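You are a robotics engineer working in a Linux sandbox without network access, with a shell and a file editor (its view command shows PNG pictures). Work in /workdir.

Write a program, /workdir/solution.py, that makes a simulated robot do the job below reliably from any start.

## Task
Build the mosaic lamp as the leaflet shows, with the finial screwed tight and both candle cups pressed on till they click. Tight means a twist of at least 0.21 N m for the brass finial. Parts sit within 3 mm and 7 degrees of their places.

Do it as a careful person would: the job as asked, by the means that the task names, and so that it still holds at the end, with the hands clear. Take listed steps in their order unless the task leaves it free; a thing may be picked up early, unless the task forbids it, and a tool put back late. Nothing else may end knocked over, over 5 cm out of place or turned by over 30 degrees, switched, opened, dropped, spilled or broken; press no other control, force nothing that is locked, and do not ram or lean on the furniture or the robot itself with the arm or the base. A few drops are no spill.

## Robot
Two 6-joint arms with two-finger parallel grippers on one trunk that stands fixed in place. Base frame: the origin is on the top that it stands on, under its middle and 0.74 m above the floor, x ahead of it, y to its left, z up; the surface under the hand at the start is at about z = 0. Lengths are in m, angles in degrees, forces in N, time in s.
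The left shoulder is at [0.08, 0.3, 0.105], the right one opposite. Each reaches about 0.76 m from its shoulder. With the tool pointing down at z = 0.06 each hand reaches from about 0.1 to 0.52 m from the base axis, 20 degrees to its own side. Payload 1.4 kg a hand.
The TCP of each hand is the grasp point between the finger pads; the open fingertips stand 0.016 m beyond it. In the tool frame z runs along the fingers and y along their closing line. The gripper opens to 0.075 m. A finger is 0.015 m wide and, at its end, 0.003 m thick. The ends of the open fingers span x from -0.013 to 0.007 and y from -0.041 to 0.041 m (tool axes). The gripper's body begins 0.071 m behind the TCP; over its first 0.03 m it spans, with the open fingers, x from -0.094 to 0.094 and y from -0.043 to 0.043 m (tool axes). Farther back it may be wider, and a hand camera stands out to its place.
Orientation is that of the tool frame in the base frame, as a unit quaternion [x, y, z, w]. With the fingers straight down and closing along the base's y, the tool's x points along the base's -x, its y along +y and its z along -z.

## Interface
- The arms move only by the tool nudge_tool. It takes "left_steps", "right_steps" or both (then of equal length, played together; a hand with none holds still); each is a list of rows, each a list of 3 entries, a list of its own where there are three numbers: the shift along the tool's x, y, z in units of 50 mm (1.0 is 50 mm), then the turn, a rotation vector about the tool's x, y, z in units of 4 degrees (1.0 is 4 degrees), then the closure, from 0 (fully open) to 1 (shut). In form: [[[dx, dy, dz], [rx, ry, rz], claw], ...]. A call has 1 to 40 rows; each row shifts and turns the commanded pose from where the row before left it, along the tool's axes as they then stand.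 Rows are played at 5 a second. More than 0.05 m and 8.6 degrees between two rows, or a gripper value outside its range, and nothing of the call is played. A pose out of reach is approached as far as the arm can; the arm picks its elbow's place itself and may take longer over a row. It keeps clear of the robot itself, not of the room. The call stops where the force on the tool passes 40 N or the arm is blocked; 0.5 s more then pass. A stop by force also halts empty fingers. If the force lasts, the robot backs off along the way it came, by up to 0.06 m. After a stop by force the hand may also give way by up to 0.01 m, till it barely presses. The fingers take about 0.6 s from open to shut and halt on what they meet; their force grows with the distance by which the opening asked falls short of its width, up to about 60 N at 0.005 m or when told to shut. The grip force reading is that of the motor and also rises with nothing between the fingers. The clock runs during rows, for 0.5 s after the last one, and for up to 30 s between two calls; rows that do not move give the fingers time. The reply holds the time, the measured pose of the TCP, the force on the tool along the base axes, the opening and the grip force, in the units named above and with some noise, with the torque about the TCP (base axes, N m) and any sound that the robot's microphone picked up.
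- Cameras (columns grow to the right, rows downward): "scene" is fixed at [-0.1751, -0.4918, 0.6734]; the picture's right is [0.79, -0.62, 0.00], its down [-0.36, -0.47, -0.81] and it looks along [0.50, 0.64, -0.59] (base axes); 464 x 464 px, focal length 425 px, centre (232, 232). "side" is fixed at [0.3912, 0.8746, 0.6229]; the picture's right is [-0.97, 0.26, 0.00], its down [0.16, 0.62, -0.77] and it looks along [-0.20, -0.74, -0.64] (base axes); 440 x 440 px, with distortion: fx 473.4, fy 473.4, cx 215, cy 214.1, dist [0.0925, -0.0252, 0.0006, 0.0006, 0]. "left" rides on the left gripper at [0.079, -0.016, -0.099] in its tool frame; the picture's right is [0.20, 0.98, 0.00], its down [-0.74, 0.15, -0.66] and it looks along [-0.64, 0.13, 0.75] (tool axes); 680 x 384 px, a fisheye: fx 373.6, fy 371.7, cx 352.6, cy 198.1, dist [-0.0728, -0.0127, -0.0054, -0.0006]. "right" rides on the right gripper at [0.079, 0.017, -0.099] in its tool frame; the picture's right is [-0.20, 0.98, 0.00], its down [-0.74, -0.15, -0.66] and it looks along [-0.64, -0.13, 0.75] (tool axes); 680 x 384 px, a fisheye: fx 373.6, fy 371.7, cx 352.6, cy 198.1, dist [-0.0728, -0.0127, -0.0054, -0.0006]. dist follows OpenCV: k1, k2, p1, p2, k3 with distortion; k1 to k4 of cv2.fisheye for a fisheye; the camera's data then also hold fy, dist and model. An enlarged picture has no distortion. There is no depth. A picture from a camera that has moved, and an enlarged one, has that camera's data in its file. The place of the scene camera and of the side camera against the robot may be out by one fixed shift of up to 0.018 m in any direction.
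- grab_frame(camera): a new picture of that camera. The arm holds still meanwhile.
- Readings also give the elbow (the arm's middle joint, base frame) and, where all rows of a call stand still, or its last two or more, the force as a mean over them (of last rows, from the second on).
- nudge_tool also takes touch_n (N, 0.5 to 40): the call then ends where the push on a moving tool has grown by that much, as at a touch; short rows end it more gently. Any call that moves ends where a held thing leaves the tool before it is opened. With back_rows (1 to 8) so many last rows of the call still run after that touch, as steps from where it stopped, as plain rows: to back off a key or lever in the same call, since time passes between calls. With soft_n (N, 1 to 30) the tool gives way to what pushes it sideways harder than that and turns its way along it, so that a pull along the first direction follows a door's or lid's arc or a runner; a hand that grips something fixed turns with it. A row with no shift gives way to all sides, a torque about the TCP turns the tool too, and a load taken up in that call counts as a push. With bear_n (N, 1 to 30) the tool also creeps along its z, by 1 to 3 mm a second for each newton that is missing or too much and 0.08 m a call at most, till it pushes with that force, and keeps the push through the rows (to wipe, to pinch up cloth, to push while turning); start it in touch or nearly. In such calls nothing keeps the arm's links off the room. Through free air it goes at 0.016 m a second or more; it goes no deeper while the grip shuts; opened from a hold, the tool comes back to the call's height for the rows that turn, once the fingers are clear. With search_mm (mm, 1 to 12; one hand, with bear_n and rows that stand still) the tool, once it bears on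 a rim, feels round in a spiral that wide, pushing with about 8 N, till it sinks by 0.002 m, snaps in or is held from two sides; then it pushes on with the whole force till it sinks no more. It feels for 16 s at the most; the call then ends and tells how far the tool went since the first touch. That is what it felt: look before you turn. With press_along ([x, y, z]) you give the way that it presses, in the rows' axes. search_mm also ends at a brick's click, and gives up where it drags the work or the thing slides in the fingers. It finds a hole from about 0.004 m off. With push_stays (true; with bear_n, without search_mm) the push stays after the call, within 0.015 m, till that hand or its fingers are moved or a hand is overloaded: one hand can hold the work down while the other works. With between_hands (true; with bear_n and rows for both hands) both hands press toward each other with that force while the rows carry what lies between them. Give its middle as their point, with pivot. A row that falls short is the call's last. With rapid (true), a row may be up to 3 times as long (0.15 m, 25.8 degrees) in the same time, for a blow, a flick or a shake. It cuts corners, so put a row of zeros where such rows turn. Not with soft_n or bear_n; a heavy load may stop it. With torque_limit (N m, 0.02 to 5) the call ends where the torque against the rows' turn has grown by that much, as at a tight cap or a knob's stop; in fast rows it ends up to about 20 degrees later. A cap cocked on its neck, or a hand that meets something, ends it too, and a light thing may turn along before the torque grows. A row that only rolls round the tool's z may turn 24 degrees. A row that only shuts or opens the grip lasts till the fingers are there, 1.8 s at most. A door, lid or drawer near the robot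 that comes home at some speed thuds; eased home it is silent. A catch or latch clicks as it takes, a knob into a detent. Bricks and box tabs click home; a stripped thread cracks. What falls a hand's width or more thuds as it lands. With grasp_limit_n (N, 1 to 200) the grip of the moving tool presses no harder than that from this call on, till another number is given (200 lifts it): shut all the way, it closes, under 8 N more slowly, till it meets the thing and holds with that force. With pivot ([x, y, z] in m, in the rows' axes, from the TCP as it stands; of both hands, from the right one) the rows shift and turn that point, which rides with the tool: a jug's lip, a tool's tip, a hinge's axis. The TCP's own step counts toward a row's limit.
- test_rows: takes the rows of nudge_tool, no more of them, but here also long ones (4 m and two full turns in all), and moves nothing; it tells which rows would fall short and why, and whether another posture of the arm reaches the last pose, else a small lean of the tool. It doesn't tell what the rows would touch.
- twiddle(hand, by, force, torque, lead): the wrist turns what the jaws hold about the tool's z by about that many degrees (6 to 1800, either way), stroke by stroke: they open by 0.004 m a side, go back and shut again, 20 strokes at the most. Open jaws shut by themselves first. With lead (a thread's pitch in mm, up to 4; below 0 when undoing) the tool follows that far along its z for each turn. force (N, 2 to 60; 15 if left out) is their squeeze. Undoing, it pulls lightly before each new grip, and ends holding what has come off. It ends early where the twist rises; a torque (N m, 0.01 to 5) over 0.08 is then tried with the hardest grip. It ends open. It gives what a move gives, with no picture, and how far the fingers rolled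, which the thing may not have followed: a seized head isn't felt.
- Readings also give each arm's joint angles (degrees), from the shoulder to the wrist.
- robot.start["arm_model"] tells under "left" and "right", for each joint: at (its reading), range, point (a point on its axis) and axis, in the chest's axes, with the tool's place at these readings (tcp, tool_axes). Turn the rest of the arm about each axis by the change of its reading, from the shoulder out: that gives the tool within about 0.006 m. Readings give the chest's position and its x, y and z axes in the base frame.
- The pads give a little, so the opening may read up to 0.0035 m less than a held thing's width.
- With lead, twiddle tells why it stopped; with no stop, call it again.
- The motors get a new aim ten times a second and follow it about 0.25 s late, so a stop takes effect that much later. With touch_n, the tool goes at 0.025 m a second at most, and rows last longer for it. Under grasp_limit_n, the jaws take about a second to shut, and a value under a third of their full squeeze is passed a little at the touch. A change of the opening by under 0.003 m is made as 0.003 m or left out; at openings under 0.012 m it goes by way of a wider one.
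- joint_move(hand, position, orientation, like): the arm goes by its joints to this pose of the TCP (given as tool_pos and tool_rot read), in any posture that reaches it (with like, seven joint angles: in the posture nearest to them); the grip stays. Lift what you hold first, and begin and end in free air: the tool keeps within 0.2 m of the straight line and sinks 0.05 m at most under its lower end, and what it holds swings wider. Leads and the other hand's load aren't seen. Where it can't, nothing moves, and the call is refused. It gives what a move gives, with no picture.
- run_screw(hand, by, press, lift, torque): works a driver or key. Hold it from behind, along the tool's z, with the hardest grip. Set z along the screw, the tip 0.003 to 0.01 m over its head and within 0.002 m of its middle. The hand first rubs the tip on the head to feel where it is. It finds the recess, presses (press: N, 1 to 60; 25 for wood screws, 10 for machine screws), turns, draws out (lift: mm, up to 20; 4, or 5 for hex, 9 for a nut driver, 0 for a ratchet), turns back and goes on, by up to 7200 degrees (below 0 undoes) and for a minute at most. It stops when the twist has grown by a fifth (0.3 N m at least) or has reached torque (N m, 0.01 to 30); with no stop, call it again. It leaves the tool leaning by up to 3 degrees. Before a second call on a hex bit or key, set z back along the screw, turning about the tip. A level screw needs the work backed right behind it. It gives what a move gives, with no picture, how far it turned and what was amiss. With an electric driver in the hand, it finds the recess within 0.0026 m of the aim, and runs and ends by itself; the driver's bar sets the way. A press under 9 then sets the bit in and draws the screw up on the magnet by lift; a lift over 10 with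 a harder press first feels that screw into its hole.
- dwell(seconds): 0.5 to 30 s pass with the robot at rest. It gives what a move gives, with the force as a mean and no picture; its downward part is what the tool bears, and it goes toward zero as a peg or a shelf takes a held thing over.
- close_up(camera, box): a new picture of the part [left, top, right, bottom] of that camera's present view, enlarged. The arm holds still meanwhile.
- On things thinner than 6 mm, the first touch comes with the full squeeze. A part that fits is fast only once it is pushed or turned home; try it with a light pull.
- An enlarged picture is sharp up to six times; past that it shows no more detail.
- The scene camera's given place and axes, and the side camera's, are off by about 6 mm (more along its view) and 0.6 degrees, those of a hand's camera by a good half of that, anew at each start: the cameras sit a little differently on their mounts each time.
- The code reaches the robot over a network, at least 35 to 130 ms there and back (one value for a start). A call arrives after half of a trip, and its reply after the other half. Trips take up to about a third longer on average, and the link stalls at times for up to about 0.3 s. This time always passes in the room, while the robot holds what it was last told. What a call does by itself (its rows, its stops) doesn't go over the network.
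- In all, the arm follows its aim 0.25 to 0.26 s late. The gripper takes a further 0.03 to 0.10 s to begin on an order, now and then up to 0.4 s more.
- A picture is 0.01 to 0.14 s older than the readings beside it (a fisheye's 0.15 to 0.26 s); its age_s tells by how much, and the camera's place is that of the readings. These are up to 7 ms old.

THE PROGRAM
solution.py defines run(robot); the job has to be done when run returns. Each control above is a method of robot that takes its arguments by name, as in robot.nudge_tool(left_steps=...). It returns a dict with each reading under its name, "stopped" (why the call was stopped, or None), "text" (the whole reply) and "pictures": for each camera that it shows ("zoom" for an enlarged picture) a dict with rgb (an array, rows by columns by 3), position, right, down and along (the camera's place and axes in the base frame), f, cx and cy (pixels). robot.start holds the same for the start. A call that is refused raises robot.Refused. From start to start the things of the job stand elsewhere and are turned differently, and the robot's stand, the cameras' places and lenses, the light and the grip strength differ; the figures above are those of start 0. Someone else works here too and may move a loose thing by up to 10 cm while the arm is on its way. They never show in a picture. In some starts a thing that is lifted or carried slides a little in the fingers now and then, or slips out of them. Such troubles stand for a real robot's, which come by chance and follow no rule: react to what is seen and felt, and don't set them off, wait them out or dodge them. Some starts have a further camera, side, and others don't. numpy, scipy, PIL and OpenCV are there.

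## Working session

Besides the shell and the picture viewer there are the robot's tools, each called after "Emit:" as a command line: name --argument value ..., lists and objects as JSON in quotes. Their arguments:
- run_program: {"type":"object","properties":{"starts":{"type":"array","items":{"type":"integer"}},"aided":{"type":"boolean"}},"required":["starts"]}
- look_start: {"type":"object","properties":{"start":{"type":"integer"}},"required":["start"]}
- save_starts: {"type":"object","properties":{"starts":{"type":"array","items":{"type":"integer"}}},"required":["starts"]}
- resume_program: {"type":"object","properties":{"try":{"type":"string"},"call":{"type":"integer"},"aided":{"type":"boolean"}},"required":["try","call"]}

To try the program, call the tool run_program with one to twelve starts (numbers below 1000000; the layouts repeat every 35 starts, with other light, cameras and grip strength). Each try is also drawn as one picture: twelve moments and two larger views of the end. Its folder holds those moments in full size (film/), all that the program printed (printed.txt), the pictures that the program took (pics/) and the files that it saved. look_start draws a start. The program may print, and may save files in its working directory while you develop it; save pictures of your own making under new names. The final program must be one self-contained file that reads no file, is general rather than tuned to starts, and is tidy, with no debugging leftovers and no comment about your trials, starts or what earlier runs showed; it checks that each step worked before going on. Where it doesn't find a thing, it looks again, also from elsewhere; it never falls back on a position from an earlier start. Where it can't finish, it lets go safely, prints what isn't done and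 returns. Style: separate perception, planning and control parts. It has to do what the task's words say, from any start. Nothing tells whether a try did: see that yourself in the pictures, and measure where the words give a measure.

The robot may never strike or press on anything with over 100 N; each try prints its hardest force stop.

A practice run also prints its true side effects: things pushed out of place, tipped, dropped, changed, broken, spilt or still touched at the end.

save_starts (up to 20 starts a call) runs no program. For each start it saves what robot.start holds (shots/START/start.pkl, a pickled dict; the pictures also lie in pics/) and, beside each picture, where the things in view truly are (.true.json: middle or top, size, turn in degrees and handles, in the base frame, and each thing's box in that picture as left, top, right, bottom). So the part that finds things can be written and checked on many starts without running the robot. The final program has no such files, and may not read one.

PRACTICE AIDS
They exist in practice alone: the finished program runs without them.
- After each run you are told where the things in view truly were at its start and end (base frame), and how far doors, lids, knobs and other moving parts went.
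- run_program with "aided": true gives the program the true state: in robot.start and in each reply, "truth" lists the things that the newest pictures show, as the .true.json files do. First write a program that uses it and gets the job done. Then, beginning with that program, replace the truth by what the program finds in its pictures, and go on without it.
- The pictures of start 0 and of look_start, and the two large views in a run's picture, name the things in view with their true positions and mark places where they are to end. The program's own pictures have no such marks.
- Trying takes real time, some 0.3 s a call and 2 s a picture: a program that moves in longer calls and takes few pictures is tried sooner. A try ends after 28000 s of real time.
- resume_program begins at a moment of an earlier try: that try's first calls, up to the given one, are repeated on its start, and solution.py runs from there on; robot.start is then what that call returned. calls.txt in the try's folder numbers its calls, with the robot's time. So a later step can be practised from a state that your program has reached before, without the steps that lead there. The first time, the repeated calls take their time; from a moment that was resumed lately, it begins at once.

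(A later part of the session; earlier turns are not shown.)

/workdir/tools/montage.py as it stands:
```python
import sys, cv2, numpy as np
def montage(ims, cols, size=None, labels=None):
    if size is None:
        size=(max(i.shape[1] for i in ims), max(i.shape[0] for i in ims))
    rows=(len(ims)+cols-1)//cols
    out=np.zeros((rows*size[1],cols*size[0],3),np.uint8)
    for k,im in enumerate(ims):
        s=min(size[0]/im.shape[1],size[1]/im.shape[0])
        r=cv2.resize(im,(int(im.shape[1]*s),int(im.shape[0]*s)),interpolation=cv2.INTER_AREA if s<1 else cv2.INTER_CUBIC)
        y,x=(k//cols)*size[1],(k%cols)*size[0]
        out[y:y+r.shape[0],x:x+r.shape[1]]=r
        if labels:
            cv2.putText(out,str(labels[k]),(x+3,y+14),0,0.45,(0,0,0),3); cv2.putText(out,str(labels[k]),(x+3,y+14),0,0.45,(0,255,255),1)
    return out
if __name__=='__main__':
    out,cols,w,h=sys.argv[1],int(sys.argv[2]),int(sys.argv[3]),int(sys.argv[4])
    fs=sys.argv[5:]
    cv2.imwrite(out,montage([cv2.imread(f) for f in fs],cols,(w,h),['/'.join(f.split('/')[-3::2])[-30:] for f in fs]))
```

```bash
cd /workdir && cat src/50_plan.py src/60_control.py
```

```text
# ======================================================================================
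# Planning: what goes where, how it is held, and the way there
# ======================================================================================

@dataclass(frozen=True)
class Hold:
    """How a kind of part is held, in mm above its bottom, and how hard, in N."""
    width: float
    pinch: float      # where the pads touch it
    tips: float       # how low the fingertips go
    force: float


HOLDS = {"bell": Hold(56, 5.5, 1.5, 30), "blue bead": Hold(42, 17, 7, 25),
         "collar": Hold(34, 6, 1.5, 25), "bracket": Hold(27, 8, 2, 40),
         "red bead": Hold(31, 12, 4, 25), "finial": Hold(28, 11, 2.5, 25),
         "cup": Hold(56, 21, 12, 40), "candle": Hold(36, 23, 14, 12),
         "shade": Hold(58, 34, 24, 12)}


@dataclass(frozen=True)
class Step:
    """A step of the leaflet.  Its part goes on the base part, in whose frame (mm) its bottom
    first meets the base at height `entry` and comes to rest at height `seat`."""
    part: int
    base: int
    entry: float
    seat: float
    x: float = 0.0


KINDS = ("foot", "bell", "blue bead", "collar", "bracket", "red bead", "finial",
         "cup", "cup", "candle", "candle", "shade", "shade")
STEPS = (Step(1, 0, 159, 29), Step(2, 0, 159, 61), Step(3, 0, 159, 95), Step(4, 0, 159, 107),
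         Step(5, 0, 159, 123), Step(6, 0, 159, 147),
         Step(7, 4, 21.5, 12, -PEG_X), Step(8, 4, 21.5, 12, PEG_X),
         Step(9, 7, 27, 16.5), Step(10, 8, 27, 16.5), Step(11, 7, 58, 18), Step(12, 8, 58, 18))

# Postures of the left arm, in degrees; the right arm mirrors them.
SURVEY = ((-50, -10, 0, -5, 10, 0), (-65, -40, 30, -15, 20, -110), (-20, -35, 25, -15, 30, -105),
          (35, 10, -20, -10, 20, -110), (-35, 5, -10, -20, -30, 95), (45, -25, 10, -10, -10, 105),
          (45, -30, 20, -25, -25, 110))
PARKED = (25, -25, 10, -5, 0, 0)
PICK_HOVER, PLACE_HOVER = 0.055, 0.015
TILTS = np.arange(-30, 31, 5) * DEG
HEADINGS = np.arange(-180, 180, 10) * DEG
SIDES = unit(np.array([side for side in product((-1.0, 0, 1), repeat=3) if any(side)]))


def posture(hand, degrees):
    mirror = 1 if hand == "left" else -1
    return np.array(degrees) * DEG * [mirror, 1, 1, 1, mirror, mirror]


def clear_opening(kind):
    return min(HOLDS[kind].width * MM + 0.014, OPEN)


def grasp(kind, tilt, heading):
    """The tool's pose in an upright part's frame.  With tilt above 0 the camera is low."""
    hold = HOLDS[kind]
    turn = Rotation.from_euler("yz", [np.pi - tilt, heading]).as_matrix()
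    pad_x = -2.0 if tilt < 0 else 0.0
    corner = (7 + pad_x) * abs(np.sin(tilt))
    pad = np.array([pad_x, 0, 16 - (hold.pinch - hold.tips - corner) / np.cos(tilt)])
    return pose((UP * hold.pinch - turn @ pad) * MM, turn)


class Body:
    """The room that a hand takes up, with what it carries: convex pieces in the tool's frame."""

    def __init__(self, opening, load=None):
        half = opening / 2 / MM
        levels = ((16, 3), (3, 5), (-12, 7.3), (-30, 15), (-49, 23), (-60, 23))
        pieces = [[(x, side * (half + y), z) for z, thick in pair
                   for x in (7.5, 0.82 * z - 20.5) for y in (0, thick)]
                  for pair in zip(levels, levels[1:]) for side in (-1, 1)]
        pieces += [list(product(*box)) for box in (
            ((-94, 9), (-half - 34, half + 34), (-58, -78)), ((-94, 4), (-45, 45), (-78, -110)),
            ((-80, -8), (-36, 36), (-110, -200)), ((-10, 75), (-22, 22), (-108, -128)),
            ((68, 102), (-34, 34), (-90, -128)))]
        pieces = [np.array(piece) * MM for piece in pieces]
        self.bulk = np.vstack(pieces[6:])
        if load is not None:
            pieces.append(load)
        self.corners = np.vstack(pieces)
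        self.bounds = np.array([(piece @ SIDES.T).max(0) for piece in pieces])

    def distances(self, tool, points):
        """How far the fingertips, and all the rest, are from the nearest point."""
        local = apply(inverse(tool), points)
        local = local[((local > self.corners.min(0) - 0.04) & (local < self.corners.max(0) + 0.04)).all(1)]
        gaps = ((local @ SIDES.T)[:, None] - self.bounds).max(2).min(0, initial=0.04)
        return gaps[:4].min(), gaps[4:].min()


def solid_points(kind):
    """Points that fill out a part, in its frame."""
    points = SHAPES[kind].hull
    if kind == "foot":
        extra = product((-4, 4), (-4, 4), range(30, 160, 6))
    elif kind == "bracket":
        extra = [(side * x, y, np.interp(x, (22, 33, 42, 58), (12, 24, 24, 10)))
                 for side in (-1, 1) for x in range(14, 68, 4) for y in (-4, 4)]
    else:
        extra = [(0, 0, SHAPES[kind].height / MM)]
    points = np.vstack([points, np.array(list(extra)) * MM])
    return points[np.unique((points / (4 * MM)).round(), axis=0, return_index=True)[1]]


class Room:
    """What a hand has to keep clear of: the parts, the robot's own bases and mast, and
    whatever else may stand on the table beyond the parts, like the leaflet behind the lamp."""

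    def __init__(self, scene):
        self.estimate = scene.estimate
        ring = np.array([(np.cos(a), np.sin(a), 0) for a in np.arange(0, 360, 20) * DEG])
        posts = [centre * [1, 1, 0] + radius * ring + UP * z
                 for centre, radius, height in ((ARM_BASE["left"], 0.06, 0.16), (np.zeros(3), 0.04, 0.5),
                                                (ARM_BASE["right"], 0.06, 0.16))
                 for z in np.arange(0, height, 0.025)]
        self.points = np.vstack(posts + [apply(scene.place(part), solid_points(part.kind))
                                         for part in scene.known()])
        self.outward, self.border = ring, (np.reshape(scene.work_area, (-1, 3)) @ ring.T).max(0, initial=-1)

    def without(self, point, radius):
        """This room with nothing within the radius of the upright line through the point."""
        room = copy(self)
        room.points = self.points[np.linalg.norm((self.points - point)[:, :2], axis=1) > radius]
        return room

    def clearances(self, body, tool):
        bulk = apply(tool, body.bulk)
        beyond = bulk @ self.outward.T - self.border - 0.065
        ground = np.maximum(np.clip(1.4 * beyond.max(1), 0.014, 0.12),
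                            np.clip(1.4 * beyond[:, 0], 0, 0.28) * (self.border[0] > 0))
        tips, rest = body.distances(tool, self.points)
        return tips, min(rest, (bulk[:, 2] - ground).min())

    def ease(self, hand, tool, lifts, body):
        """How well a hand can work straight above a pose; below 0 it can't, near 1 is best."""
        poses = [moved(tool, UP * lift) for lift in lifts]
        slack = min(joint_room(self.estimate.joints(hand, at)) for at in poses) / DEG - 1
        if slack < 0:
            return -1.0
        tips, rest = np.min([self.clearances(body, at) for at in poses], axis=0) / MM - (0.5, 2)
        if min(tips, rest) < 0:
            return -1.0
        return slack / (slack + 2) * tips / (tips + 1) * rest / (rest + 2)

    def raised(self, hand, joints, height):
        """The joints with the TCP raised to this height, leaning outward as far as that takes."""
        tool = tool_pose(hand, joints)
        tool[2, 3] = max(tool[2, 3], height)
        for _ in range(12):
            found = joints_for(hand, tool)
            if found is None:
                return joints
            excess = found[3] - max(JOINT_HIGH[3] - 2 * DEG, joints[3])
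            if excess < 0.05 * DEG:
                break
            tool = moved(tool, 0, -0.7 * excess * arm_chain(hand, found)[2][3])
        return np.clip(found, JOINT_LOW + DEG, JOINT_HIGH - DEG)

    def route(self, hand, start, goal, body):
        """Joint waypoints up, across and down, no higher than is needed to pass clear."""
        def gap(joints):
            return min(self.clearances(body, self.estimate.tool(hand, joints)))

        wanted, best = min(0.03, gap(start) - 2 * MM, gap(goal) - 2 * MM), None
        low, high = (tool_pose(hand, end)[2, 3] for end in (start, goal))
        for height in max(low, high) + np.arange(0, 0.25, 0.025):
            up, down = ([self.raised(hand, end, z) for z in np.linspace(level, height, 5)]
                        for end, level in ((start, low), (goal, high)))
            across = np.linspace(up[-1], down[-1], 25)
            needed = np.interp(np.arange(25), (0, 5, 19, 24), (wanted, 0.03, 0.03, wanted))
            spare = min(gap(joints) - need for joints, need in zip(across, needed))
            if best is None or spare > best[0]:
                best = spare, up + down[::-1]
            if spare >= 0:
                break
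        return best[1]


@dataclass
class Plan:
    hand: str
    pick: np.ndarray      # the tool's pose when it takes the part
    place: np.ndarray     # and when the part is seated
    ease: float


def plan_transfer(room, kind, source, target, rise, hands=HANDS, tilts=TILTS):
    """The best way to bring a part from its pose to the target, which it enters from `rise` above."""
    body, shape = Body(clear_opening(kind)), SHAPES[kind]
    around = room.without(source[:3, 3], HOLDS[kind].width / 2 * MM + 1.5 * MM)
    best = None
    for hand, tilt in product(hands, tilts):
        grasps = [grasp(kind, tilt, heading) for heading in HEADINGS]
        places = np.array([around.ease(hand, target @ g, np.linspace(rise + PLACE_HOVER, 0, 3), body)
                           for g in grasps])
        if places.max() < (best.ease if best else 0):
            continue
        picks = np.array([around.ease(hand, source @ g, (0, PICK_HOVER), body) for g in grasps])
        ease = np.outer(picks.clip(0), places.clip(0)) * (1 - 0.5 * (tilt - 10 * DEG) ** 2)
        if shape.turn_period:
            ease[abs(wrap(np.subtract.outer(HEADINGS, HEADINGS), shape.turn_period)) > DEG] = 0
        i, j = np.unravel_index(ease.argmax(), ease.shape)
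        if ease[i, j] > (best.ease if best else 0):
            best = Plan(hand, source @ grasps[i], target @ grasps[j], ease[i, j])
            best.dbg = (hand, round(tilt / DEG), round(picks[i], 2), round(places[j], 2))  #DEV
    return best


# ======================================================================================
# Control: one arm
# ======================================================================================

class Trouble(Exception):
    """Something did not go as planned."""


class Arm:
    """Moves one arm by true poses.  `pose` is that of the held part, or else of the tool."""
    FRICTION_LAG = np.array([0.15, 0.2, 0.2, 0.12, 0.22, 0.2]) * DEG
    STIFFNESS = np.array([80.0, 80, 80, 10, 10, 10])

    def __init__(self, robot, hand, estimate, reply):
        self.robot, self.hand, self.estimate = robot, hand, estimate
        self.lens = Picture(robot.start["pictures"][hand])
        self.heard = ""
        self.note(reply)
        self.command, self.aim = tool_pose(hand, self.joints), self.joints
        self.trim, self.trend = np.zeros(6), np.zeros(6)
        self.closure = 0.0
        self.part, self.grip, self.view = None, np.eye(4), None

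    def note(self, reply):
        """Takes in a reply's readings; the tool's pose refines the coarser joint angles."""
        read = {key[len(self.hand) + 1:]: value for key, value in reply.items()
                if key.startswith(self.hand + "_")}
        signs = [-1, 1, 1, 1, 1, 1] if self.hand == "left" else [1, 1, 1, 1, -1, -1]
        joints = (np.delete(read["joint angles"], 2) - [0, 0, 90, 90, 90, 0]) * signs * DEG
        tool = pose(read["tool_pos"], Rotation.from_quat(read["tool_rot"]).as_matrix())
        weights = np.array([5, 5, 5, 0.7, 0.7, 0.7])
        self.joints = joints + np.linalg.lstsq(
            np.vstack([weights[:, None] * jacobian(self.hand, joints), np.eye(6)]),
            np.r_[weights * difference(tool, tool_pose(self.hand, joints)), np.zeros(6)])[0]
        self.opening = read["opening"]
        self.force, self.moment = np.array(read["contact_force"]), np.array(read["moment"])
        self.heard += reply["text"]

    @property
    def tool(self):
        return self.estimate.tool(self.hand, self.joints, self.view)

    @property
    def pose(self):
        return self.tool @ self.grip

    def joints_at(self, goal):
        joints = self.estimate.joints(self.hand, goal @ inverse(self.grip), self.view)
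        if joint_room(joints) < -1.5 * DEG:
            raise Trouble(f"a pose is out of the {self.hand} arm's reach")
        return joints

    def play(self, path, pushes=None, **options):
        """Sends a row for each set of joint angles, allowing for friction and for the push
        (force and torque at `pose`) that each row is to exert.  Tells whether all rows ran."""
        commands = []
        for joints, push in zip(path, np.zeros((len(path), 6)) if pushes is None else pushes):
            self.trend = np.clip(self.trend + (joints - self.aim) / (0.2 * DEG), -1, 1)
            self.aim = joints
            reach = lever(tool_pose(self.hand, joints)[:3, :3] @ self.grip[:3, 3])
            strain = push @ reach @ jacobian(self.hand, joints) / self.STIFFNESS
            joints = joints + self.trim + self.FRICTION_LAG * self.trend + strain
            commands.append(tool_pose(self.hand, np.clip(joints, JOINT_LOW, JOINT_HIGH)))
        for first in range(0, len(commands), 40):
            poses = [self.command] + commands[first:first + 40]
            steps = [difference(inverse(a) @ b, np.eye(4)) for a, b in zip(poses, poses[1:])]
            rows = [[(step[:3] / 0.05).tolist(), (step[3:] / (4 * DEG)).tolist(), self.closure]
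                    for step in steps]
            reply = self.robot.nudge_tool(**{self.hand + "_steps": rows}, **options)
            self.note(reply)
            self.command = poses[-1]
            dev_move(self, reply)  #DEV
            if reply["stopped"] or "out of reach" in reply["text"]:
                self.command, self.aim = tool_pose(self.hand, self.joints), self.joints
                return False
        return True

    def follow(self, waypoints, stride):
        """Goes through joint waypoints by up to `stride` a row, starting and ending gently."""
        dense = np.vstack([np.linspace(a, b, 20) for a, b in zip([self.aim] + waypoints, waypoints)])
        tools = [tool_pose(self.hand, joints) for joints in dense]
        steps = np.array([difference(a, b) for a, b in zip(tools, tools[:1] + tools)])
        rows = np.cumsum(np.maximum(np.linalg.norm(steps[:, :3], axis=1) / stride,
                                    np.linalg.norm(steps[:, 3:], axis=1) / (7.3 * DEG)))
        paces = np.r_[0.4, np.ones(max(int(np.ceil(rows[-1] - 1.1)), 0)), 0.5, 0.2]
        marks = np.cumsum(paces) / paces.sum() * rows[-1]
        if not self.play(np.array([np.interp(marks, rows, angles) for angles in dense.T]).T):
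            raise Trouble(f"the {self.hand} arm was stopped on its way")

    def glide(self, goal, stride=0.012):
        """Goes straight to a pose."""
        start = self.estimate.tool(self.hand, self.aim, self.view) @ self.grip
        way = difference(goal, start)
        self.follow([self.joints_at(moved(start, share * way[:3], share * way[3:]))
                     for share in np.linspace(0.1, 1, 10)], stride)

    def settle(self, goal, within=0.7 * MM, tries=5):
        """Trims the command in free air till the soft joints have truly brought it there."""
        for _ in range(tries):
            if length(difference(goal, self.pose) * [1, 1, 0.6, 0.03, 0.03, 0.02]) < within:
                break
            joints = self.joints_at(goal)
            self.trim = np.clip(self.trim + 0.65 * (joints - self.joints), -3 * DEG, 3 * DEG)
            self.play([joints])

    def rest(self):
        """Waits till the arm stands still."""
        for _ in range(4):
            before = self.joints
            self.play([self.aim])
            if abs(self.joints - before).max() < 0.12 * DEG:
                break

    def open(self, opening):
        self.closure, self.part, self.grip = 1 - opening / OPEN, None, np.eye(4)
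        self.play([self.aim] * 2)

    def shut(self, force):
        self.closure = 1.0
        self.play([self.aim] * 3, grasp_limit_n=force)

    def look(self, points=None):
        """Takes a picture; given points in the room, an enlarged one of them where that helps."""
        self.rest()
        self.view = self.estimate.new_view(self.hand, self.joints)
        box = None if points is None else self.lens.box_round(
            apply(inverse(self.estimate.camera(self.view)), points))
        if box:
            data = self.robot.close_up(camera=self.hand, box=box)["pictures"]["zoom"]
        else:
            data = self.robot.grab_frame(camera=self.hand)["pictures"][self.hand]
        tool = inverse(self.estimate.mount(self.hand))
        shapes = [(gripper_shape(self.opening), tool)]
        if self.part:
            shapes.append((self.part.shape, tool @ self.grip))
        return Look(Picture(data), self.view, shapes)
```

```bash
cd /workdir && cat src/80_job.py dev/shim.py tools/build.py dev/lib.py
```

```text
# ======================================================================================
# The job
# ======================================================================================

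class Job:
    def __init__(self, robot):
        self.scene = Scene(KINDS)
        reply = robot.dwell(seconds=1.0)
        self.arms = {hand: Arm(robot, hand, self.scene.estimate, reply) for hand in HANDS}

    # ---- getting about ----

    def go(self, arm, joints):
        """Brings an arm to a posture over whatever is in the way, the other arm parked."""
        for other in self.arms.values():
            if other is not arm:
                self.park(other)
        self.travel(arm, joints)

    def travel(self, arm, joints):
        load = apply(arm.grip, arm.part.shape.hull) if arm.part else None
        arm.view, arm.trim = None, arm.trim / 2
        arm.follow(Room(self.scene).route(arm.hand, arm.aim, joints, Body(arm.opening, load)),
                   0.025 if arm.part else 0.04)

    def park(self, arm):
        if abs(arm.aim - posture(arm.hand, PARKED)).max() > 3 * DEG:
            self.travel(arm, posture(arm.hand, PARKED))

    def hover(self, arm, tool, height):
        joints = self.scene.estimate.joints(arm.hand, moved(tool, UP * height))
        if joint_room(joints) < -DEG:
            raise Trouble(f"a pose is out of the {arm.hand} arm's reach")
        self.go(arm, joints)

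    # ---- finding the parts ----

    def survey(self):
        """Looks the table over with both hands, finding the parts and calibrating the arms."""
        scene, looks = self.scene, []
        for arm in self.arms.values():
            for number, degrees in enumerate(SURVEY):
                self.go(arm, posture(arm.hand, degrees))
                looks.append(arm.look())
                if number < 3:
                    scene.calibrate_fingers(looks[-1], arm.opening)
        for kinds in (set(KINDS) - {"finial"}, KINDS, ()):
            for look in looks:
                scene.calibrate(look)
                for part in scene.parts:
                    if part.kind in kinds and not part.mark:
                        scene.discover(look, part)
        scene.work_area = [scene.place(part)[:3, 3] for part in scene.known()]
        dev_scene(self)  #DEV

    # ---- one step of the leaflet ----

    def target(self, step):
        """The upright pose in which a step's part is to rest."""
        base = self.scene.parts[step.base]
        at = self.scene.place(base)
        yaw = yaw_of(at)
        if base.kind == "foot":
            yaw = 90 * DEG + wrap(yaw, 90 * DEG)
        return pose(apply(at, np.array([step.x, 0, step.entry]) * MM)
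                    - UP * (step.entry - step.seat) * MM, UP * yaw)

    def plan(self, step):
        part = self.scene.parts[step.part]
        plan = plan_transfer(Room(self.scene), part.kind, self.scene.place(part), self.target(step),
                             (step.entry - step.seat) * MM)
        if plan is None:
            raise Trouble(f"no hand can bring the {part.kind} to its place")
        dev_say("plan", part.kind, *plan.dbg)  #DEV
        return plan

    def pick(self, step):
        scene, part = self.scene, self.scene.parts[step.part]
        plan = self.plan(step)
        arm, expected = self.arms[plan.hand], scene.place(part)
        self.hover(arm, plan.pick, PICK_HOVER)
        look = arm.look(apply(expected, part.shape.hull))
        if not scene.follow(look, part, 4 * MM):
            raise Trouble(f"the {part.kind} is not where it was")
        tool = moved(plan.pick, difference(scene.place(part), expected)[:3])
        arm.open(clear_opening(part.kind))
        arm.glide(moved(tool, UP * 6 * MM))
        arm.settle(moved(tool, UP * 6 * MM))
        arm.glide(tool, 3 * MM)
        grip = inverse(arm.tool) @ scene.place(part)
        arm.shut(HOLDS[part.kind].force)
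        if abs(arm.opening - HOLDS[part.kind].width * MM + 1.5 * MM) > 4.5 * MM:
            raise Trouble(f"the fingers did not close on the {part.kind}")
        grip[1, 3] = 0
        arm.part, arm.grip, part.mark = part, grip, None
        arm.glide(moved(arm.pose, UP * PICK_HOVER))
        return arm, plan

    def line_up(self, arm, step):
        """Looks at the held part and its base; gives the pose in which it is to rest."""
        scene, part, base = self.scene, arm.part, self.scene.parts[step.base]
        look = arm.look(np.vstack([apply(arm.pose, part.shape.solids[0].hull),
                                   apply(self.target(step), part.shape.solids[0].hull)]))
        grip = scene.measure_grip(look, part, arm.grip)
        if grip is None:
            raise Trouble(f"the {part.kind} does not sit in the fingers as it should")
        dev_say("grip", difference(grip, arm.grip) * DEV_UNITS, "opening", arm.opening)  #DEV
        arm.grip = grip
        scene.follow(look, base, MM)
        target = self.target(step)
        return pose(target[:3, 3], UP * (yaw_of(arm.pose) + wrap(
            yaw_of(target) - yaw_of(arm.pose), part.shape.turn_period or 1e-9)))

    def lower(self, arm, target, goal):
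        """Slides the held part down to `goal` above its seat, feeling round where it catches."""
        def height():
            return arm.pose[2, 3] - target[2, 3]

        stroke, catches = 8 * MM, 0
        while height() > goal + 1.2 * MM:
            aim = max(height() - stroke, goal - 1.5 * MM)
            arm.glide(moved(target, UP * aim), stroke / 3)
            dev_say("lower", aim / MM, difference(arm.pose, target) * DEV_UNITS, arm.force)  #DEV
            stroke = 14 * MM
            while height() > max(aim + 3 * MM, goal + 1.2 * MM):
                catches, before = catches + 1, height()
                if catches > 4:
                    return False
                self.feel_round(arm, moved(target, UP * (before - 4 * MM)), catches * 1.2 * MM)
                dev_say("felt", difference(arm.pose, target) * DEV_UNITS, arm.force)  #DEV
                stroke = 8 * MM
                if height() < before - 2 * MM:
                    break
        return True

    def feel_round(self, arm, middle, radius):
        shares = np.linspace(0, 1, 25)[1:]
        swing = 5 * DEG if arm.part.shape.turn_period else 0
        arm.play([arm.joints_at(moved(
            middle, radius * np.sin(np.pi * s) ** 0.5 * np.array([np.cos(19 * s), np.sin(19 * s), 0]),
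            UP * swing * np.sin(2 * np.pi * s))) for s in shares])

    def let_go(self, arm, step, target):
        """Opens the fingers, draws back and checks that the part rests in its place."""
        scene, part = self.scene, arm.part
        rise = target[2, 3] + (step.entry - step.seat) * MM + PLACE_HOVER - arm.pose[2, 3]
        arm.open(clear_opening(part.kind))
        scene.assume(part, target, 1.5 * MM, 2 * MM, DEG)
        arm.glide(moved(arm.tool, UP * rise))
        arm.open(OPEN)
        look = arm.look(apply(target, part.shape.hull))
        seen = scene.follow(look, part, 2 * MM)
        scene.calibrate(look)
        dev_say("placed", seen, difference(scene.place(part), target) * DEV_UNITS)  #DEV

    def build(self, step):
        arm, plan = self.pick(step)
        rise = (step.entry - step.seat) * MM
        self.hover(arm, plan.place, rise + PLACE_HOVER)
        target = self.line_up(arm, step)
        above = moved(target, UP * (rise + 3 * MM))
        arm.glide(above, 4 * MM)
        arm.settle(above)
        dev_say("above", difference(arm.pose, above) * DEV_UNITS)  #DEV
        if not self.lower(arm, target, 0):
            raise Trouble(f"the {arm.part.kind} does not go down")
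        self.let_go(arm, step, target)


def run(robot):
    job = Job(robot)
    job.survey()
    for step in STEPS[:5]:
        dev_checkpoint(job, step)  #DEV
        job.build(step)
    dev_checkpoint(job, STEPS[5])  #DEV

# ---------------- dev shim ----------------
import pickle as _pk, io as _io, time as _time, traceback as _tb, zlib as _zl, base64 as _b64
DEV_UNITS=np.array([1e3,1e3,1e3,57.3,57.3,57.3]); _D=dict(calls=[],ev=[],n=0,t=0.,ck={},quiet=True)
np.set_printoptions(precision=1,suppress=True,linewidth=200)
def dev_say(*a):
    s=f"[{_D['n']} {_D['t']:.0f}s] "+' '.join(f'{x:.4g}' if isinstance(x,float) else str(x) for x in a); _D['ev'].append(('say',_D['n'],s))
    if not _D['quiet']: print(s)
def dev_fit(look,name,fit,sur):
    o,px,n,way,st,w=fit.dbg[:6]
    _D['ev'].append(('fit',getattr(look.picture,'call',-1),name,fit.score,fit.seen,sur,o.at(fit.pose)[0].astype(np.float32),w.astype(np.float16),fit.pose))
    if _D.get('live'): del fit.dbg
def dev_move(arm,reply):
    _D['ev'].append(('move',_D['n'],arm.hand,dict(cmd=arm.command,aim=arm.aim,q=arm.joints,trim=arm.trim,tool=arm.tool,grip=arm.grip,goal=arm.estimate.tool(arm.hand,arm.aim,arm.view))))
def dev_scene(job):
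    sc=job.scene; est=sc.estimate
    dev_say('scene',*[f"{p.kind}:{(sc.place(p)[:3,3]/MM) if p.mark else None}" for p in sc.parts],'yaws',*[yaw_of(sc.place(p))/DEG for p in sc.known() if p.shape.turn_period])
    for h in HANDS:
        x=est.values[est.arms[h]]; dev_say(h,'off',x[:6]/DEG,'base',x[12:15]/MM,x[15:18]/DEG,'mount',x[18:21]/MM)
class _P(_pk.Pickler):
    def persistent_id(s,o):
        if isinstance(o,type) and globals().get(o.__name__) is o and o.__module__==Job.__module__: return o.__name__
        if isinstance(o,_Log): return '_robot'
class _U(_pk.Unpickler):
    def persistent_load(s,n): return _D['robot'] if n=='_robot' else globals()[n]
def dev_checkpoint(job,step):
    f=_io.BytesIO()
    for a in job.arms.values(): a.lens.rgb=None; a.heard=''
    est=job.scene.estimate; S=est.spread; est.spread=None; _P(f).dump(job); est.spread=S
    _D['ck'][STEPS.index(step)]=(_D['n'],f.getvalue()); dev_say('== step',STEPS.index(step),KINDS[step.part],'real %.0f'%(_time.time()-_D['t0']))
_Pi=Picture.__init__
def _pinit(s,data): _Pi(s,data); s.call=_D['n']
Picture.__init__=_pinit
_KNOWN=('time','left','right','chest')
class _Log:
    def __init__(s,r): s._r=r; s.start=r.start; s.Refused=r.Refused; _D['calls'].append((_D['n'],'start',{},s._slim(r.start)))
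    def _slim(s,r): return {k:({c:{a:b for a,b in p.items() if a!='rgb'} for c,p in v.items()} if k=='pictures' else v) for k,v in r.items()}
    def __getattr__(s,name):
        def call(**k):
            _D['n']+=1
            try: r=getattr(s._r,name)(**k)
            except s.Refused as e: _D['calls'].append((_D['n'],name,k,{'refused':str(e)})); dev_say('REFUSED',name,str(e)); raise
            _D['calls'].append((_D['n'],name,k,s._slim(r))); _D['t']=r.get('time',_D['t'])
            odd=[l for l in r['text'].split('\n') if l and not l.startswith(_KNOWN)]
            if odd and name not in('grab_frame','close_up'): dev_say('TEXT',' | '.join(odd)[:260])
            return r
        return call
_run=run
def run(robot):
    _D['t0']=_time.time(); _D['live']=True
    if _CK: _D['n']=_CK[1]
    _D['robot']=R=_Log(robot)
    try:
        if _CK:
            job=_U(_io.BytesIO(_zl.decompress(_b64.b64decode(_CK[2])))).load(); job.scene.estimate.improve(); dev_resume(job,_CK[0])
        else: _run(R)
    except Exception: dev_say('EXC',_tb.format_exc()[-700:])
    _pk.dump({k:_D[k] for k in('calls','ev','ck')},open('log.pkl','wb')); S=[e[2] for e in _D['ev'] if e[0]=='say']; open('say.txt','w').write('\n'.join(S)+'\n'); print(S[-1][-300:],'| real %.0f s'%(_time.time()-_D['t0']))
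"""build.py final | dev [extra.py] | resume RUN STEP extra.py"""
import sys,glob,pickle,zlib,base64
src=''.join(open(f).read() for f in sorted(glob.glob('/workdir/src/*.py'))); a=sys.argv[1:]
if a[0]=='final':
    out=''.join(l for l in src.splitlines(True) if '#DEV' not in l)
else:
    ck=None; extra=a[1:]
    if a[0]=='resume':
        n,b=pickle.load(open(f'/workdir/runs/{a[1]}/log.pkl','rb'))['ck'][int(a[2])]; ck=(int(a[2]),n,base64.b64encode(zlib.compress(b))); extra=a[3:]; print('resume at call',n)
    out=src+''.join(open(f).read() for f in extra)+f'\n_CK={ck!r}\n'+open('/workdir/dev/shim.py').read()
compile(out,'solution.py','exec'); open('/workdir/solution.py','w').write(out); print(len(out.splitlines()),'lines')
import sys,glob,pickle; sys.path[:0]=['/workdir/tools','/workdir/dev']
from montage import montage
for _f in sorted(glob.glob('/workdir/src/*.py')): exec(compile(open(_f).read(),_f,'exec'))
np.set_printoptions(precision=2,suppress=True,linewidth=200)
def draw(pic,fits,S=1,crop=None,extra=()):
    im=cv2.resize(pic.rgb[...,::-1],None,fx=S,fy=S,interpolation=cv2.INTER_CUBIC); allp=[]
    for f in fits:
        if f is None: continue
        o,px,n,way,st,w=f.dbg[:6]; p=(o.at(f.pose)[0]+.5)*S-.5; allp.append(p)
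        for a,b in zip(p,w): cv2.circle(im,tuple((a*16).astype(int)),14,(0,255,0) if b>.35 else (255,0,255),-1,cv2.LINE_AA,4)
    for P in extra:
        for a in (pic.project(P)+.5)*S-.5: cv2.circle(im,tuple((a*16).astype(int)),14,(255,255,0),-1,cv2.LINE_AA,4)
    if crop and allp:
        p=np.vstack(allp); lo=np.maximum(p.min(0)-crop,0).astype(int); hi=(p.max(0)+crop).astype(int); im=im[lo[1]:hi[1],lo[0]:hi[0]]
    return im
_CK=None; exec(open('/workdir/dev/shim.py').read()); np.set_printoptions(precision=2)
```

Emit:
run_program --starts '[9,1]' --aided true

```text
start 9: the program ran to its end; ended at 113 s after 49 calls; force stops 0; side effects: none; picture: runs/007_start9/film.png
truly, at the start (base frame, m): brass bell middle [0.335, 0.27, 0.02], turned -90.0 degrees; blue eye bead middle [0.185, 0.19, 0.021], turned -90.0 degrees; brass collar middle [0.335, 0.11, 0.01], turned -90.0 degrees; two-armed bracket middle [0.26, 0.195, 0.016], turned -90.0 degrees; red bead middle [0.185, 0.275, 0.016], turned -90.0 degrees; votive candle middle [0.258, -0.28, 0.02], turned -90.0 degrees; mosaic shade middle [0.34, -0.28, 0.039], turned -90.0 degrees; votive candle middle [0.258, -0.39, 0.02], turned -90.0 degrees; mosaic shade middle [0.34, -0.39, 0.039], turned -90.0 degrees; brass finial middle [0.185, 0.11, 0.024], turned 90.0 degrees; candle cup middle [0.178, -0.28, 0.018], turned 90.0 degrees; candle cup middle [0.178, -0.39, 0.018], turned 90.0 degrees; yellow t-shirt middle [0.335, 0.434, 0.035], its own corners (two of the hem, then the upper outer ends) [[0.356, 0.344, 0.014], [0.369, 0.429, 0.002], [0.407, 0.504, 0.001], [0.245, 0.395, 0.004]], the middle of its top edge [0.294, 0.52, 0.004], 22% lying open; green shade tray middle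 [0.26, -0.335, 0.007], turned -90.0 degrees; green stem tray middle [0.26, 0.195, 0.007], turned -90.0 degrees; lamp leaflet middle [0.534, -0.093, 0.133], turned -91.0 degrees
truly, at the end (base frame, m): brass bell middle [0.336, 0.214, 0.02], turned -93.0 degrees; blue eye bead middle [0.185, 0.19, 0.021], turned -90.0 degrees; brass collar middle [0.335, 0.11, 0.01], turned -90.0 degrees; two-armed bracket middle [0.26, 0.195, 0.016], turned -90.0 degrees; red bead middle [0.185, 0.275, 0.016], turned -90.0 degrees; votive candle middle [0.258, -0.28, 0.02], turned -90.0 degrees; mosaic shade middle [0.34, -0.28, 0.039], turned -90.0 degrees; votive candle middle [0.258, -0.39, 0.02], turned -90.0 degrees; mosaic shade middle [0.34, -0.39, 0.039], turned -90.0 degrees; brass finial middle [0.185, 0.11, 0.024], turned 90.0 degrees; candle cup middle [0.178, -0.28, 0.018], turned 90.0 degrees; candle cup middle [0.178, -0.39, 0.018], turned 90.0 degrees; green stem tray middle [0.26, 0.195, 0.007], turned -90.0 degrees; yellow t-shirt middle [0.335, 0.434, 0.035], its own corners (two of the hem, then the upper outer ends) [[0.356, 0.344, 0.014], [0.369, 0.429, 0.002], [0.407, 0.504, 0.001], [0.245, 0.395, 0.004]], the middle of its top edge [0.294, 0.52, 0.004], 22% lying open; green shade tray middle [0.26, -0.335, 0.007], turned -90.0 degrees; orange napkin middle [0.319, -0.567, 0.018], its own corners [[0.327, -0.548, 0.001], [0.421, -0.593, 0.001], [0.231, -0.557, 0.04], [0.183, -0.553, 0.001]], 22% lying open
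n run
    job.build(step)
    ~~~~~~~~~^^^^^^
  File "solution.py", line 1405, in build
    arm, plan = self.pick(step)
                ~~~~~~~~~^^^^^^
  File "solution.py", line 1332, in pick
    raise Trouble(f"the {part.kind} is not where it was")
<run_path>.Trouble: the bell is not where it was
 | real 185 s

start 1: the program ran to its end; ended at 216 s after 114 calls; force stops 0; side effects: lamp eye is still touched; picture: runs/007_start1/film.png
truly, at the start (base frame, m): brass bell middle [0.385, 0.52, 0.02], turned -90.0 degrees; blue eye bead middle [0.235, 0.44, 0.021], turned -90.0 degrees; brass collar middle [0.385, 0.36, 0.01], turned -90.0 degrees; two-armed bracket middle [0.31, 0.445, 0.016], turned -90.0 degrees; red bead middle [0.235, 0.525, 0.016], turned -90.0 degrees; votive candle middle [0.29, -0.034, 0.02], turned -92.0 degrees; mosaic shade middle [0.372, -0.038, 0.039], turned -92.0 degrees; votive candle middle [0.285, -0.144, 0.02], turned -92.0 degrees; mosaic shade middle [0.367, -0.148, 0.039], turned -92.0 degrees; brass finial middle [0.235, 0.36, 0.024], turned 90.0 degrees; candle cup middle [0.21, -0.031, 0.018], turned 88.0 degrees; candle cup middle [0.206, -0.141, 0.018], turned 88.0 degrees; orange napkin middle [0.369, -0.317, 0.018], its own corners [[0.377, -0.298, 0.001], [0.471, -0.343, 0.001], [0.281, -0.307, 0.04], [0.233, -0.303, 0.001]], 22% lying open; lamp foot middle [0.335, 0.18, 0.08], turned -90.0 degrees; lamp leaflet middle [0.57, 0.205, 0.133], turned -86.0 degrees; green stem tray middle [0.31, 0.445, 0.007], turned -90.0 degrees
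truly, at the end (base frame, m): brass bell middle [0.335, 0.181, 0.046], turned 100.0 degrees; blue eye bead middle [0.336, 0.18, 0.107], turned -159.0 degrees; brass collar middle [0.385, 0.36, 0.01], turned -90.0 degrees; two-armed bracket middle [0.31, 0.445, 0.016], turned -90.0 degrees; red bead middle [0.235, 0.525, 0.016], turned -90.0 degrees; votive candle middle [0.29, -0.034, 0.02], turned -92.0 degrees; mosaic shade middle [0.372, -0.038, 0.039], turned -92.0 degrees; votive candle middle [0.285, -0.144, 0.02], turned -92.0 degrees; mosaic shade middle [0.367, -0.148, 0.039], turned -92.0 degrees; brass finial middle [0.235, 0.36, 0.024], turned 90.0 degrees; candle cup middle [0.21, -0.031, 0.018], turned 88.0 degrees; candle cup middle [0.206, -0.141, 0.018], turned 88.0 degrees; lamp foot middle [0.335, 0.18, 0.08], turned -90.0 degrees; lamp leaflet middle [0.57, 0.205, 0.133], turned -86.0 degrees; orange napkin middle [0.369, -0.317, 0.018], its own corners [[0.377, -0.298, 0.001], [0.471, -0.343, 0.001], [0.281, -0.307, 0.04], [0.233, -0.303, 0.001]], 22% lying open; green stem tray middle [0.31, 0.445, 0.007], turned -90.0 degrees
solution.py", line 1482, in run
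    else: _run(R)
          ~~~~^^^
  File "solution.py", line 1423, in run
    job.build(step)
    ~~~~~~~~~^^^^^^
  File "solution.py", line 1414, in build
    raise Trouble(f"the {arm.part.kind} does not go down")
<run_path>.Trouble: the blue bead does not go down
 | real 295 s
```

```bash
cd /workdir && cut -c1-700 runs/007_start9/say.txt | head -8; echo; cut -c1-700 runs/007_start1/say.txt
```

```text
[45 72s] scene foot:[275.3 -72.3  -0.2] bell:[328.3 267.7   3.7] blue bead:[177.9 187.5   4.1] collar:[326.7 107.    3.4] bracket:[252.6 192.6   4.1] red bead:[178.3 273.3   4.7] finial:[177.  107.8   4. ] cup:[ 166.9 -280.6    3.9] cup:[ 165.8 -390.1    3.9] candle:[ 246.1 -281.7    4.6] candle:[ 245.  -390.6    4.5] shade:[ 326.  -391.2    4.2] shade:[ 327.4 -282.6    3.2] yaws 3.341 89.49
[45 72s] left off [-0.6  0.5 -0.1  0.9  0.3  1.5] base [-1.2  0.7 -0.3] [ 0.1 -0.5 -0. ] mount [-3.4  3.5  3.4]
[45 72s] right off [-0.3 -0.6  0.7  3.2  0.5 -1.3] base [ 2.5 -1.3 -5.8] [-0.  -0.7 -0. ] mount [ 4.1 -1.4 -4.9]
[45 72s] == step 0 bell real 157
[45 72s] plan bell left -25 0.68 0.44
[49 113s] EXC Traceback (most recent call last):
  File "solution.py", line 1482, in run
    else: _run(R)

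[47 75s] scene foot:[332.9 179.5   0.3] bell:[382.7 518.8   3.7] blue bead:[233.3 439.3   4.1] collar:[382.7 359.4   3.8] bracket:[308.2 444.3   4.1] red bead:[233.5 524.    4.1] finial:[233.7 359.2   4.2] cup:[ 203.9 -139.1    3.9] cup:[208.3 -30.3   3.9] candle:[ 283.  -142.6    4.5] candle:[287.6 -33.8   4.8] shade:[368.4 -36.9   3.4] shade:[ 363.9 -145.7    3.4] yaws 0.03559 90.06
[47 75s] left off [-0.4  0.1 -0.3 -1.2  1.   1.2] base [-5.9 -0.7 -1.1] [ 0.1 -0.4 -0. ] mount [0.7 2.3 7.7]
[47 75s] right off [ 0.2 -0.4  0.4  2.2 -0.9  1.4] base [ 8.6  4.2 -5.4] [-0.3 -0.6  0. ] mount [ 1.9  1.5 -1.8]
[47 75s] == step 0 bell real 140
[47 75s] plan bell left -25 0.52 0.45
[63 122s] grip [ 0.3 -0.1 -1.2  0.3 -0.   0.1] opening 0.0554
[68 127s] above [-0.4  0.4 -0.   0.1 -0.2 -0. ]
[69 128s] lower 125 [  1.1   0.4 126.5   0.1  -0.4  -0.1] [ 1.6  0.3 -0.1]
[70 130s] lower 112.5 [  1.3  -0.  114.5   0.1  -0.4  -0.1] [ 0.8  1.6 -1. ]
[71 132s] lower 100.5 [  1.2  -0.1 102.2   0.1  -0.4  -0.2] [-0.1 -0.5  0.6]
[72 133s] lower 88.2 [ 1.2 -0.5 88.8 -0.   0.1 -0.1] [ 1.2 -0.1 -0.7]
[73 135s] lower 74.75 [ 1.1 -0.2 74.8 -0.   0.1 -0.1] [-1.2  0.2 -0.6]
[74 137s] lower 60.78 [ 0.6 -1.1 61.4 -0.   0.4 -0.1] [-1.   0.4 -0.7]
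[75 138s] lower 47.38 [ 0.6 -0.6 48.2 -0.1  0.3 -0. ] [ 0.7 -0.1 -0.8]
[76 140s] lower 34.23 [ 0.7 -0.3 34.  -0.1  0.3  0. ] [-0.3  0.1 -0.9]
[77 142s] lower 20 [ 0.7  0.3 20.  -0.1  0.4 -0. ] [-0.8 -0.3  0.4]
[78 143s] lower 6.01 [ 0.5  0.1  6.4 -0.1  0.3 -0.1] [ 0.7  0.4 -1.5]
[79 145s] lower -1.5 [ 0.1 -0.4 -0.5 -0.1  0.3 -0.2] [-0.1  0.6  0.1]
[84 151s] placed True [ 0.   0.  -0.3  0.3  0.2 -0. ]
[84 151s] == step 1 blue bead real 218
[84 151s] plan blue bead left -25 0.74 0.63
[96 175s] grip [ 1.2  0.2 -0.8 -0.9 -0.1 -0.4] opening 0.0401
[102 182s] above [-0.   0.7 -0.9  0.   0.1 -0.1]
[103 183s] lower 92.05 [ 1.   0.2 95.8 -0.2 -0.2  0.1] [0.1 0.5 0.4]
[104 189s] felt [ 1.1  0.7 95.3 -0.2 -0.2  0.3] [-1.3  1.2  0.2]
[105 194s] felt [ 1.6  0.3 93.4 -0.  -0.1  0.2] [ 1.2 -1.8  0.3]
[106 196s] lower 85.35 [ 1.5  0.9 87.5 -0.  -0.1  0.2] [ 0.5 -0.3 -0.1]
[107 198s] lower 73.49 [ 0.7  1.2 76.3 -0.  -0.1  0.2] [ 0.1  0.3 -0.9]
[108 199s] lower 62.31 [ 1.2  0.2 67.2 -0.3 -0.3  0.2] [-0.1 -0.7  0. ]
[109 204s] felt [ 2.1  0.9 65.6 -0.2 -0.2  0.2] [ 0.3 -0.7  0. ]
[110 210s] felt [ 1.2  0.8 65.2 -0.1 -0.4  0.2] [ 0.6 -0.2  0.2]
[111 211s] lower 57.24 [ 0.7  0.8 59.4 -0.1 -0.3  0.1] [ 0.4 -0.7  0.8]
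[112 213s] lower 45.38 [ 1.2  0.1 48.2 -0.  -0.2  0.1] [ 0.6 -1.3  0.4]
[113 215s] lower 34.22 [ 1.2  0.7 36.8 -0.1 -0.3  0.3] [ 0.2 -0.4 -0.2]
[114 216s] lower 22.8 [ 1.7  1.4 27.9 -0.1 -0.3  0.4] [-0.6 -0.7  0.1]
[114 216s] EXC Traceback (most recent call last):
  File "solution.py", line 1482, in run
    else: _run(R)
          ~~~~^^^
  File "solution.py", line 1423, in run
    job.build(step)
    ~~~~~~~~~^^^^^^
  File "solution.py", line 1414, in build
    raise Trouble(f"the {arm.part.kind} does not go down")
<run_path>.Trouble: the blue bead does not go down
```

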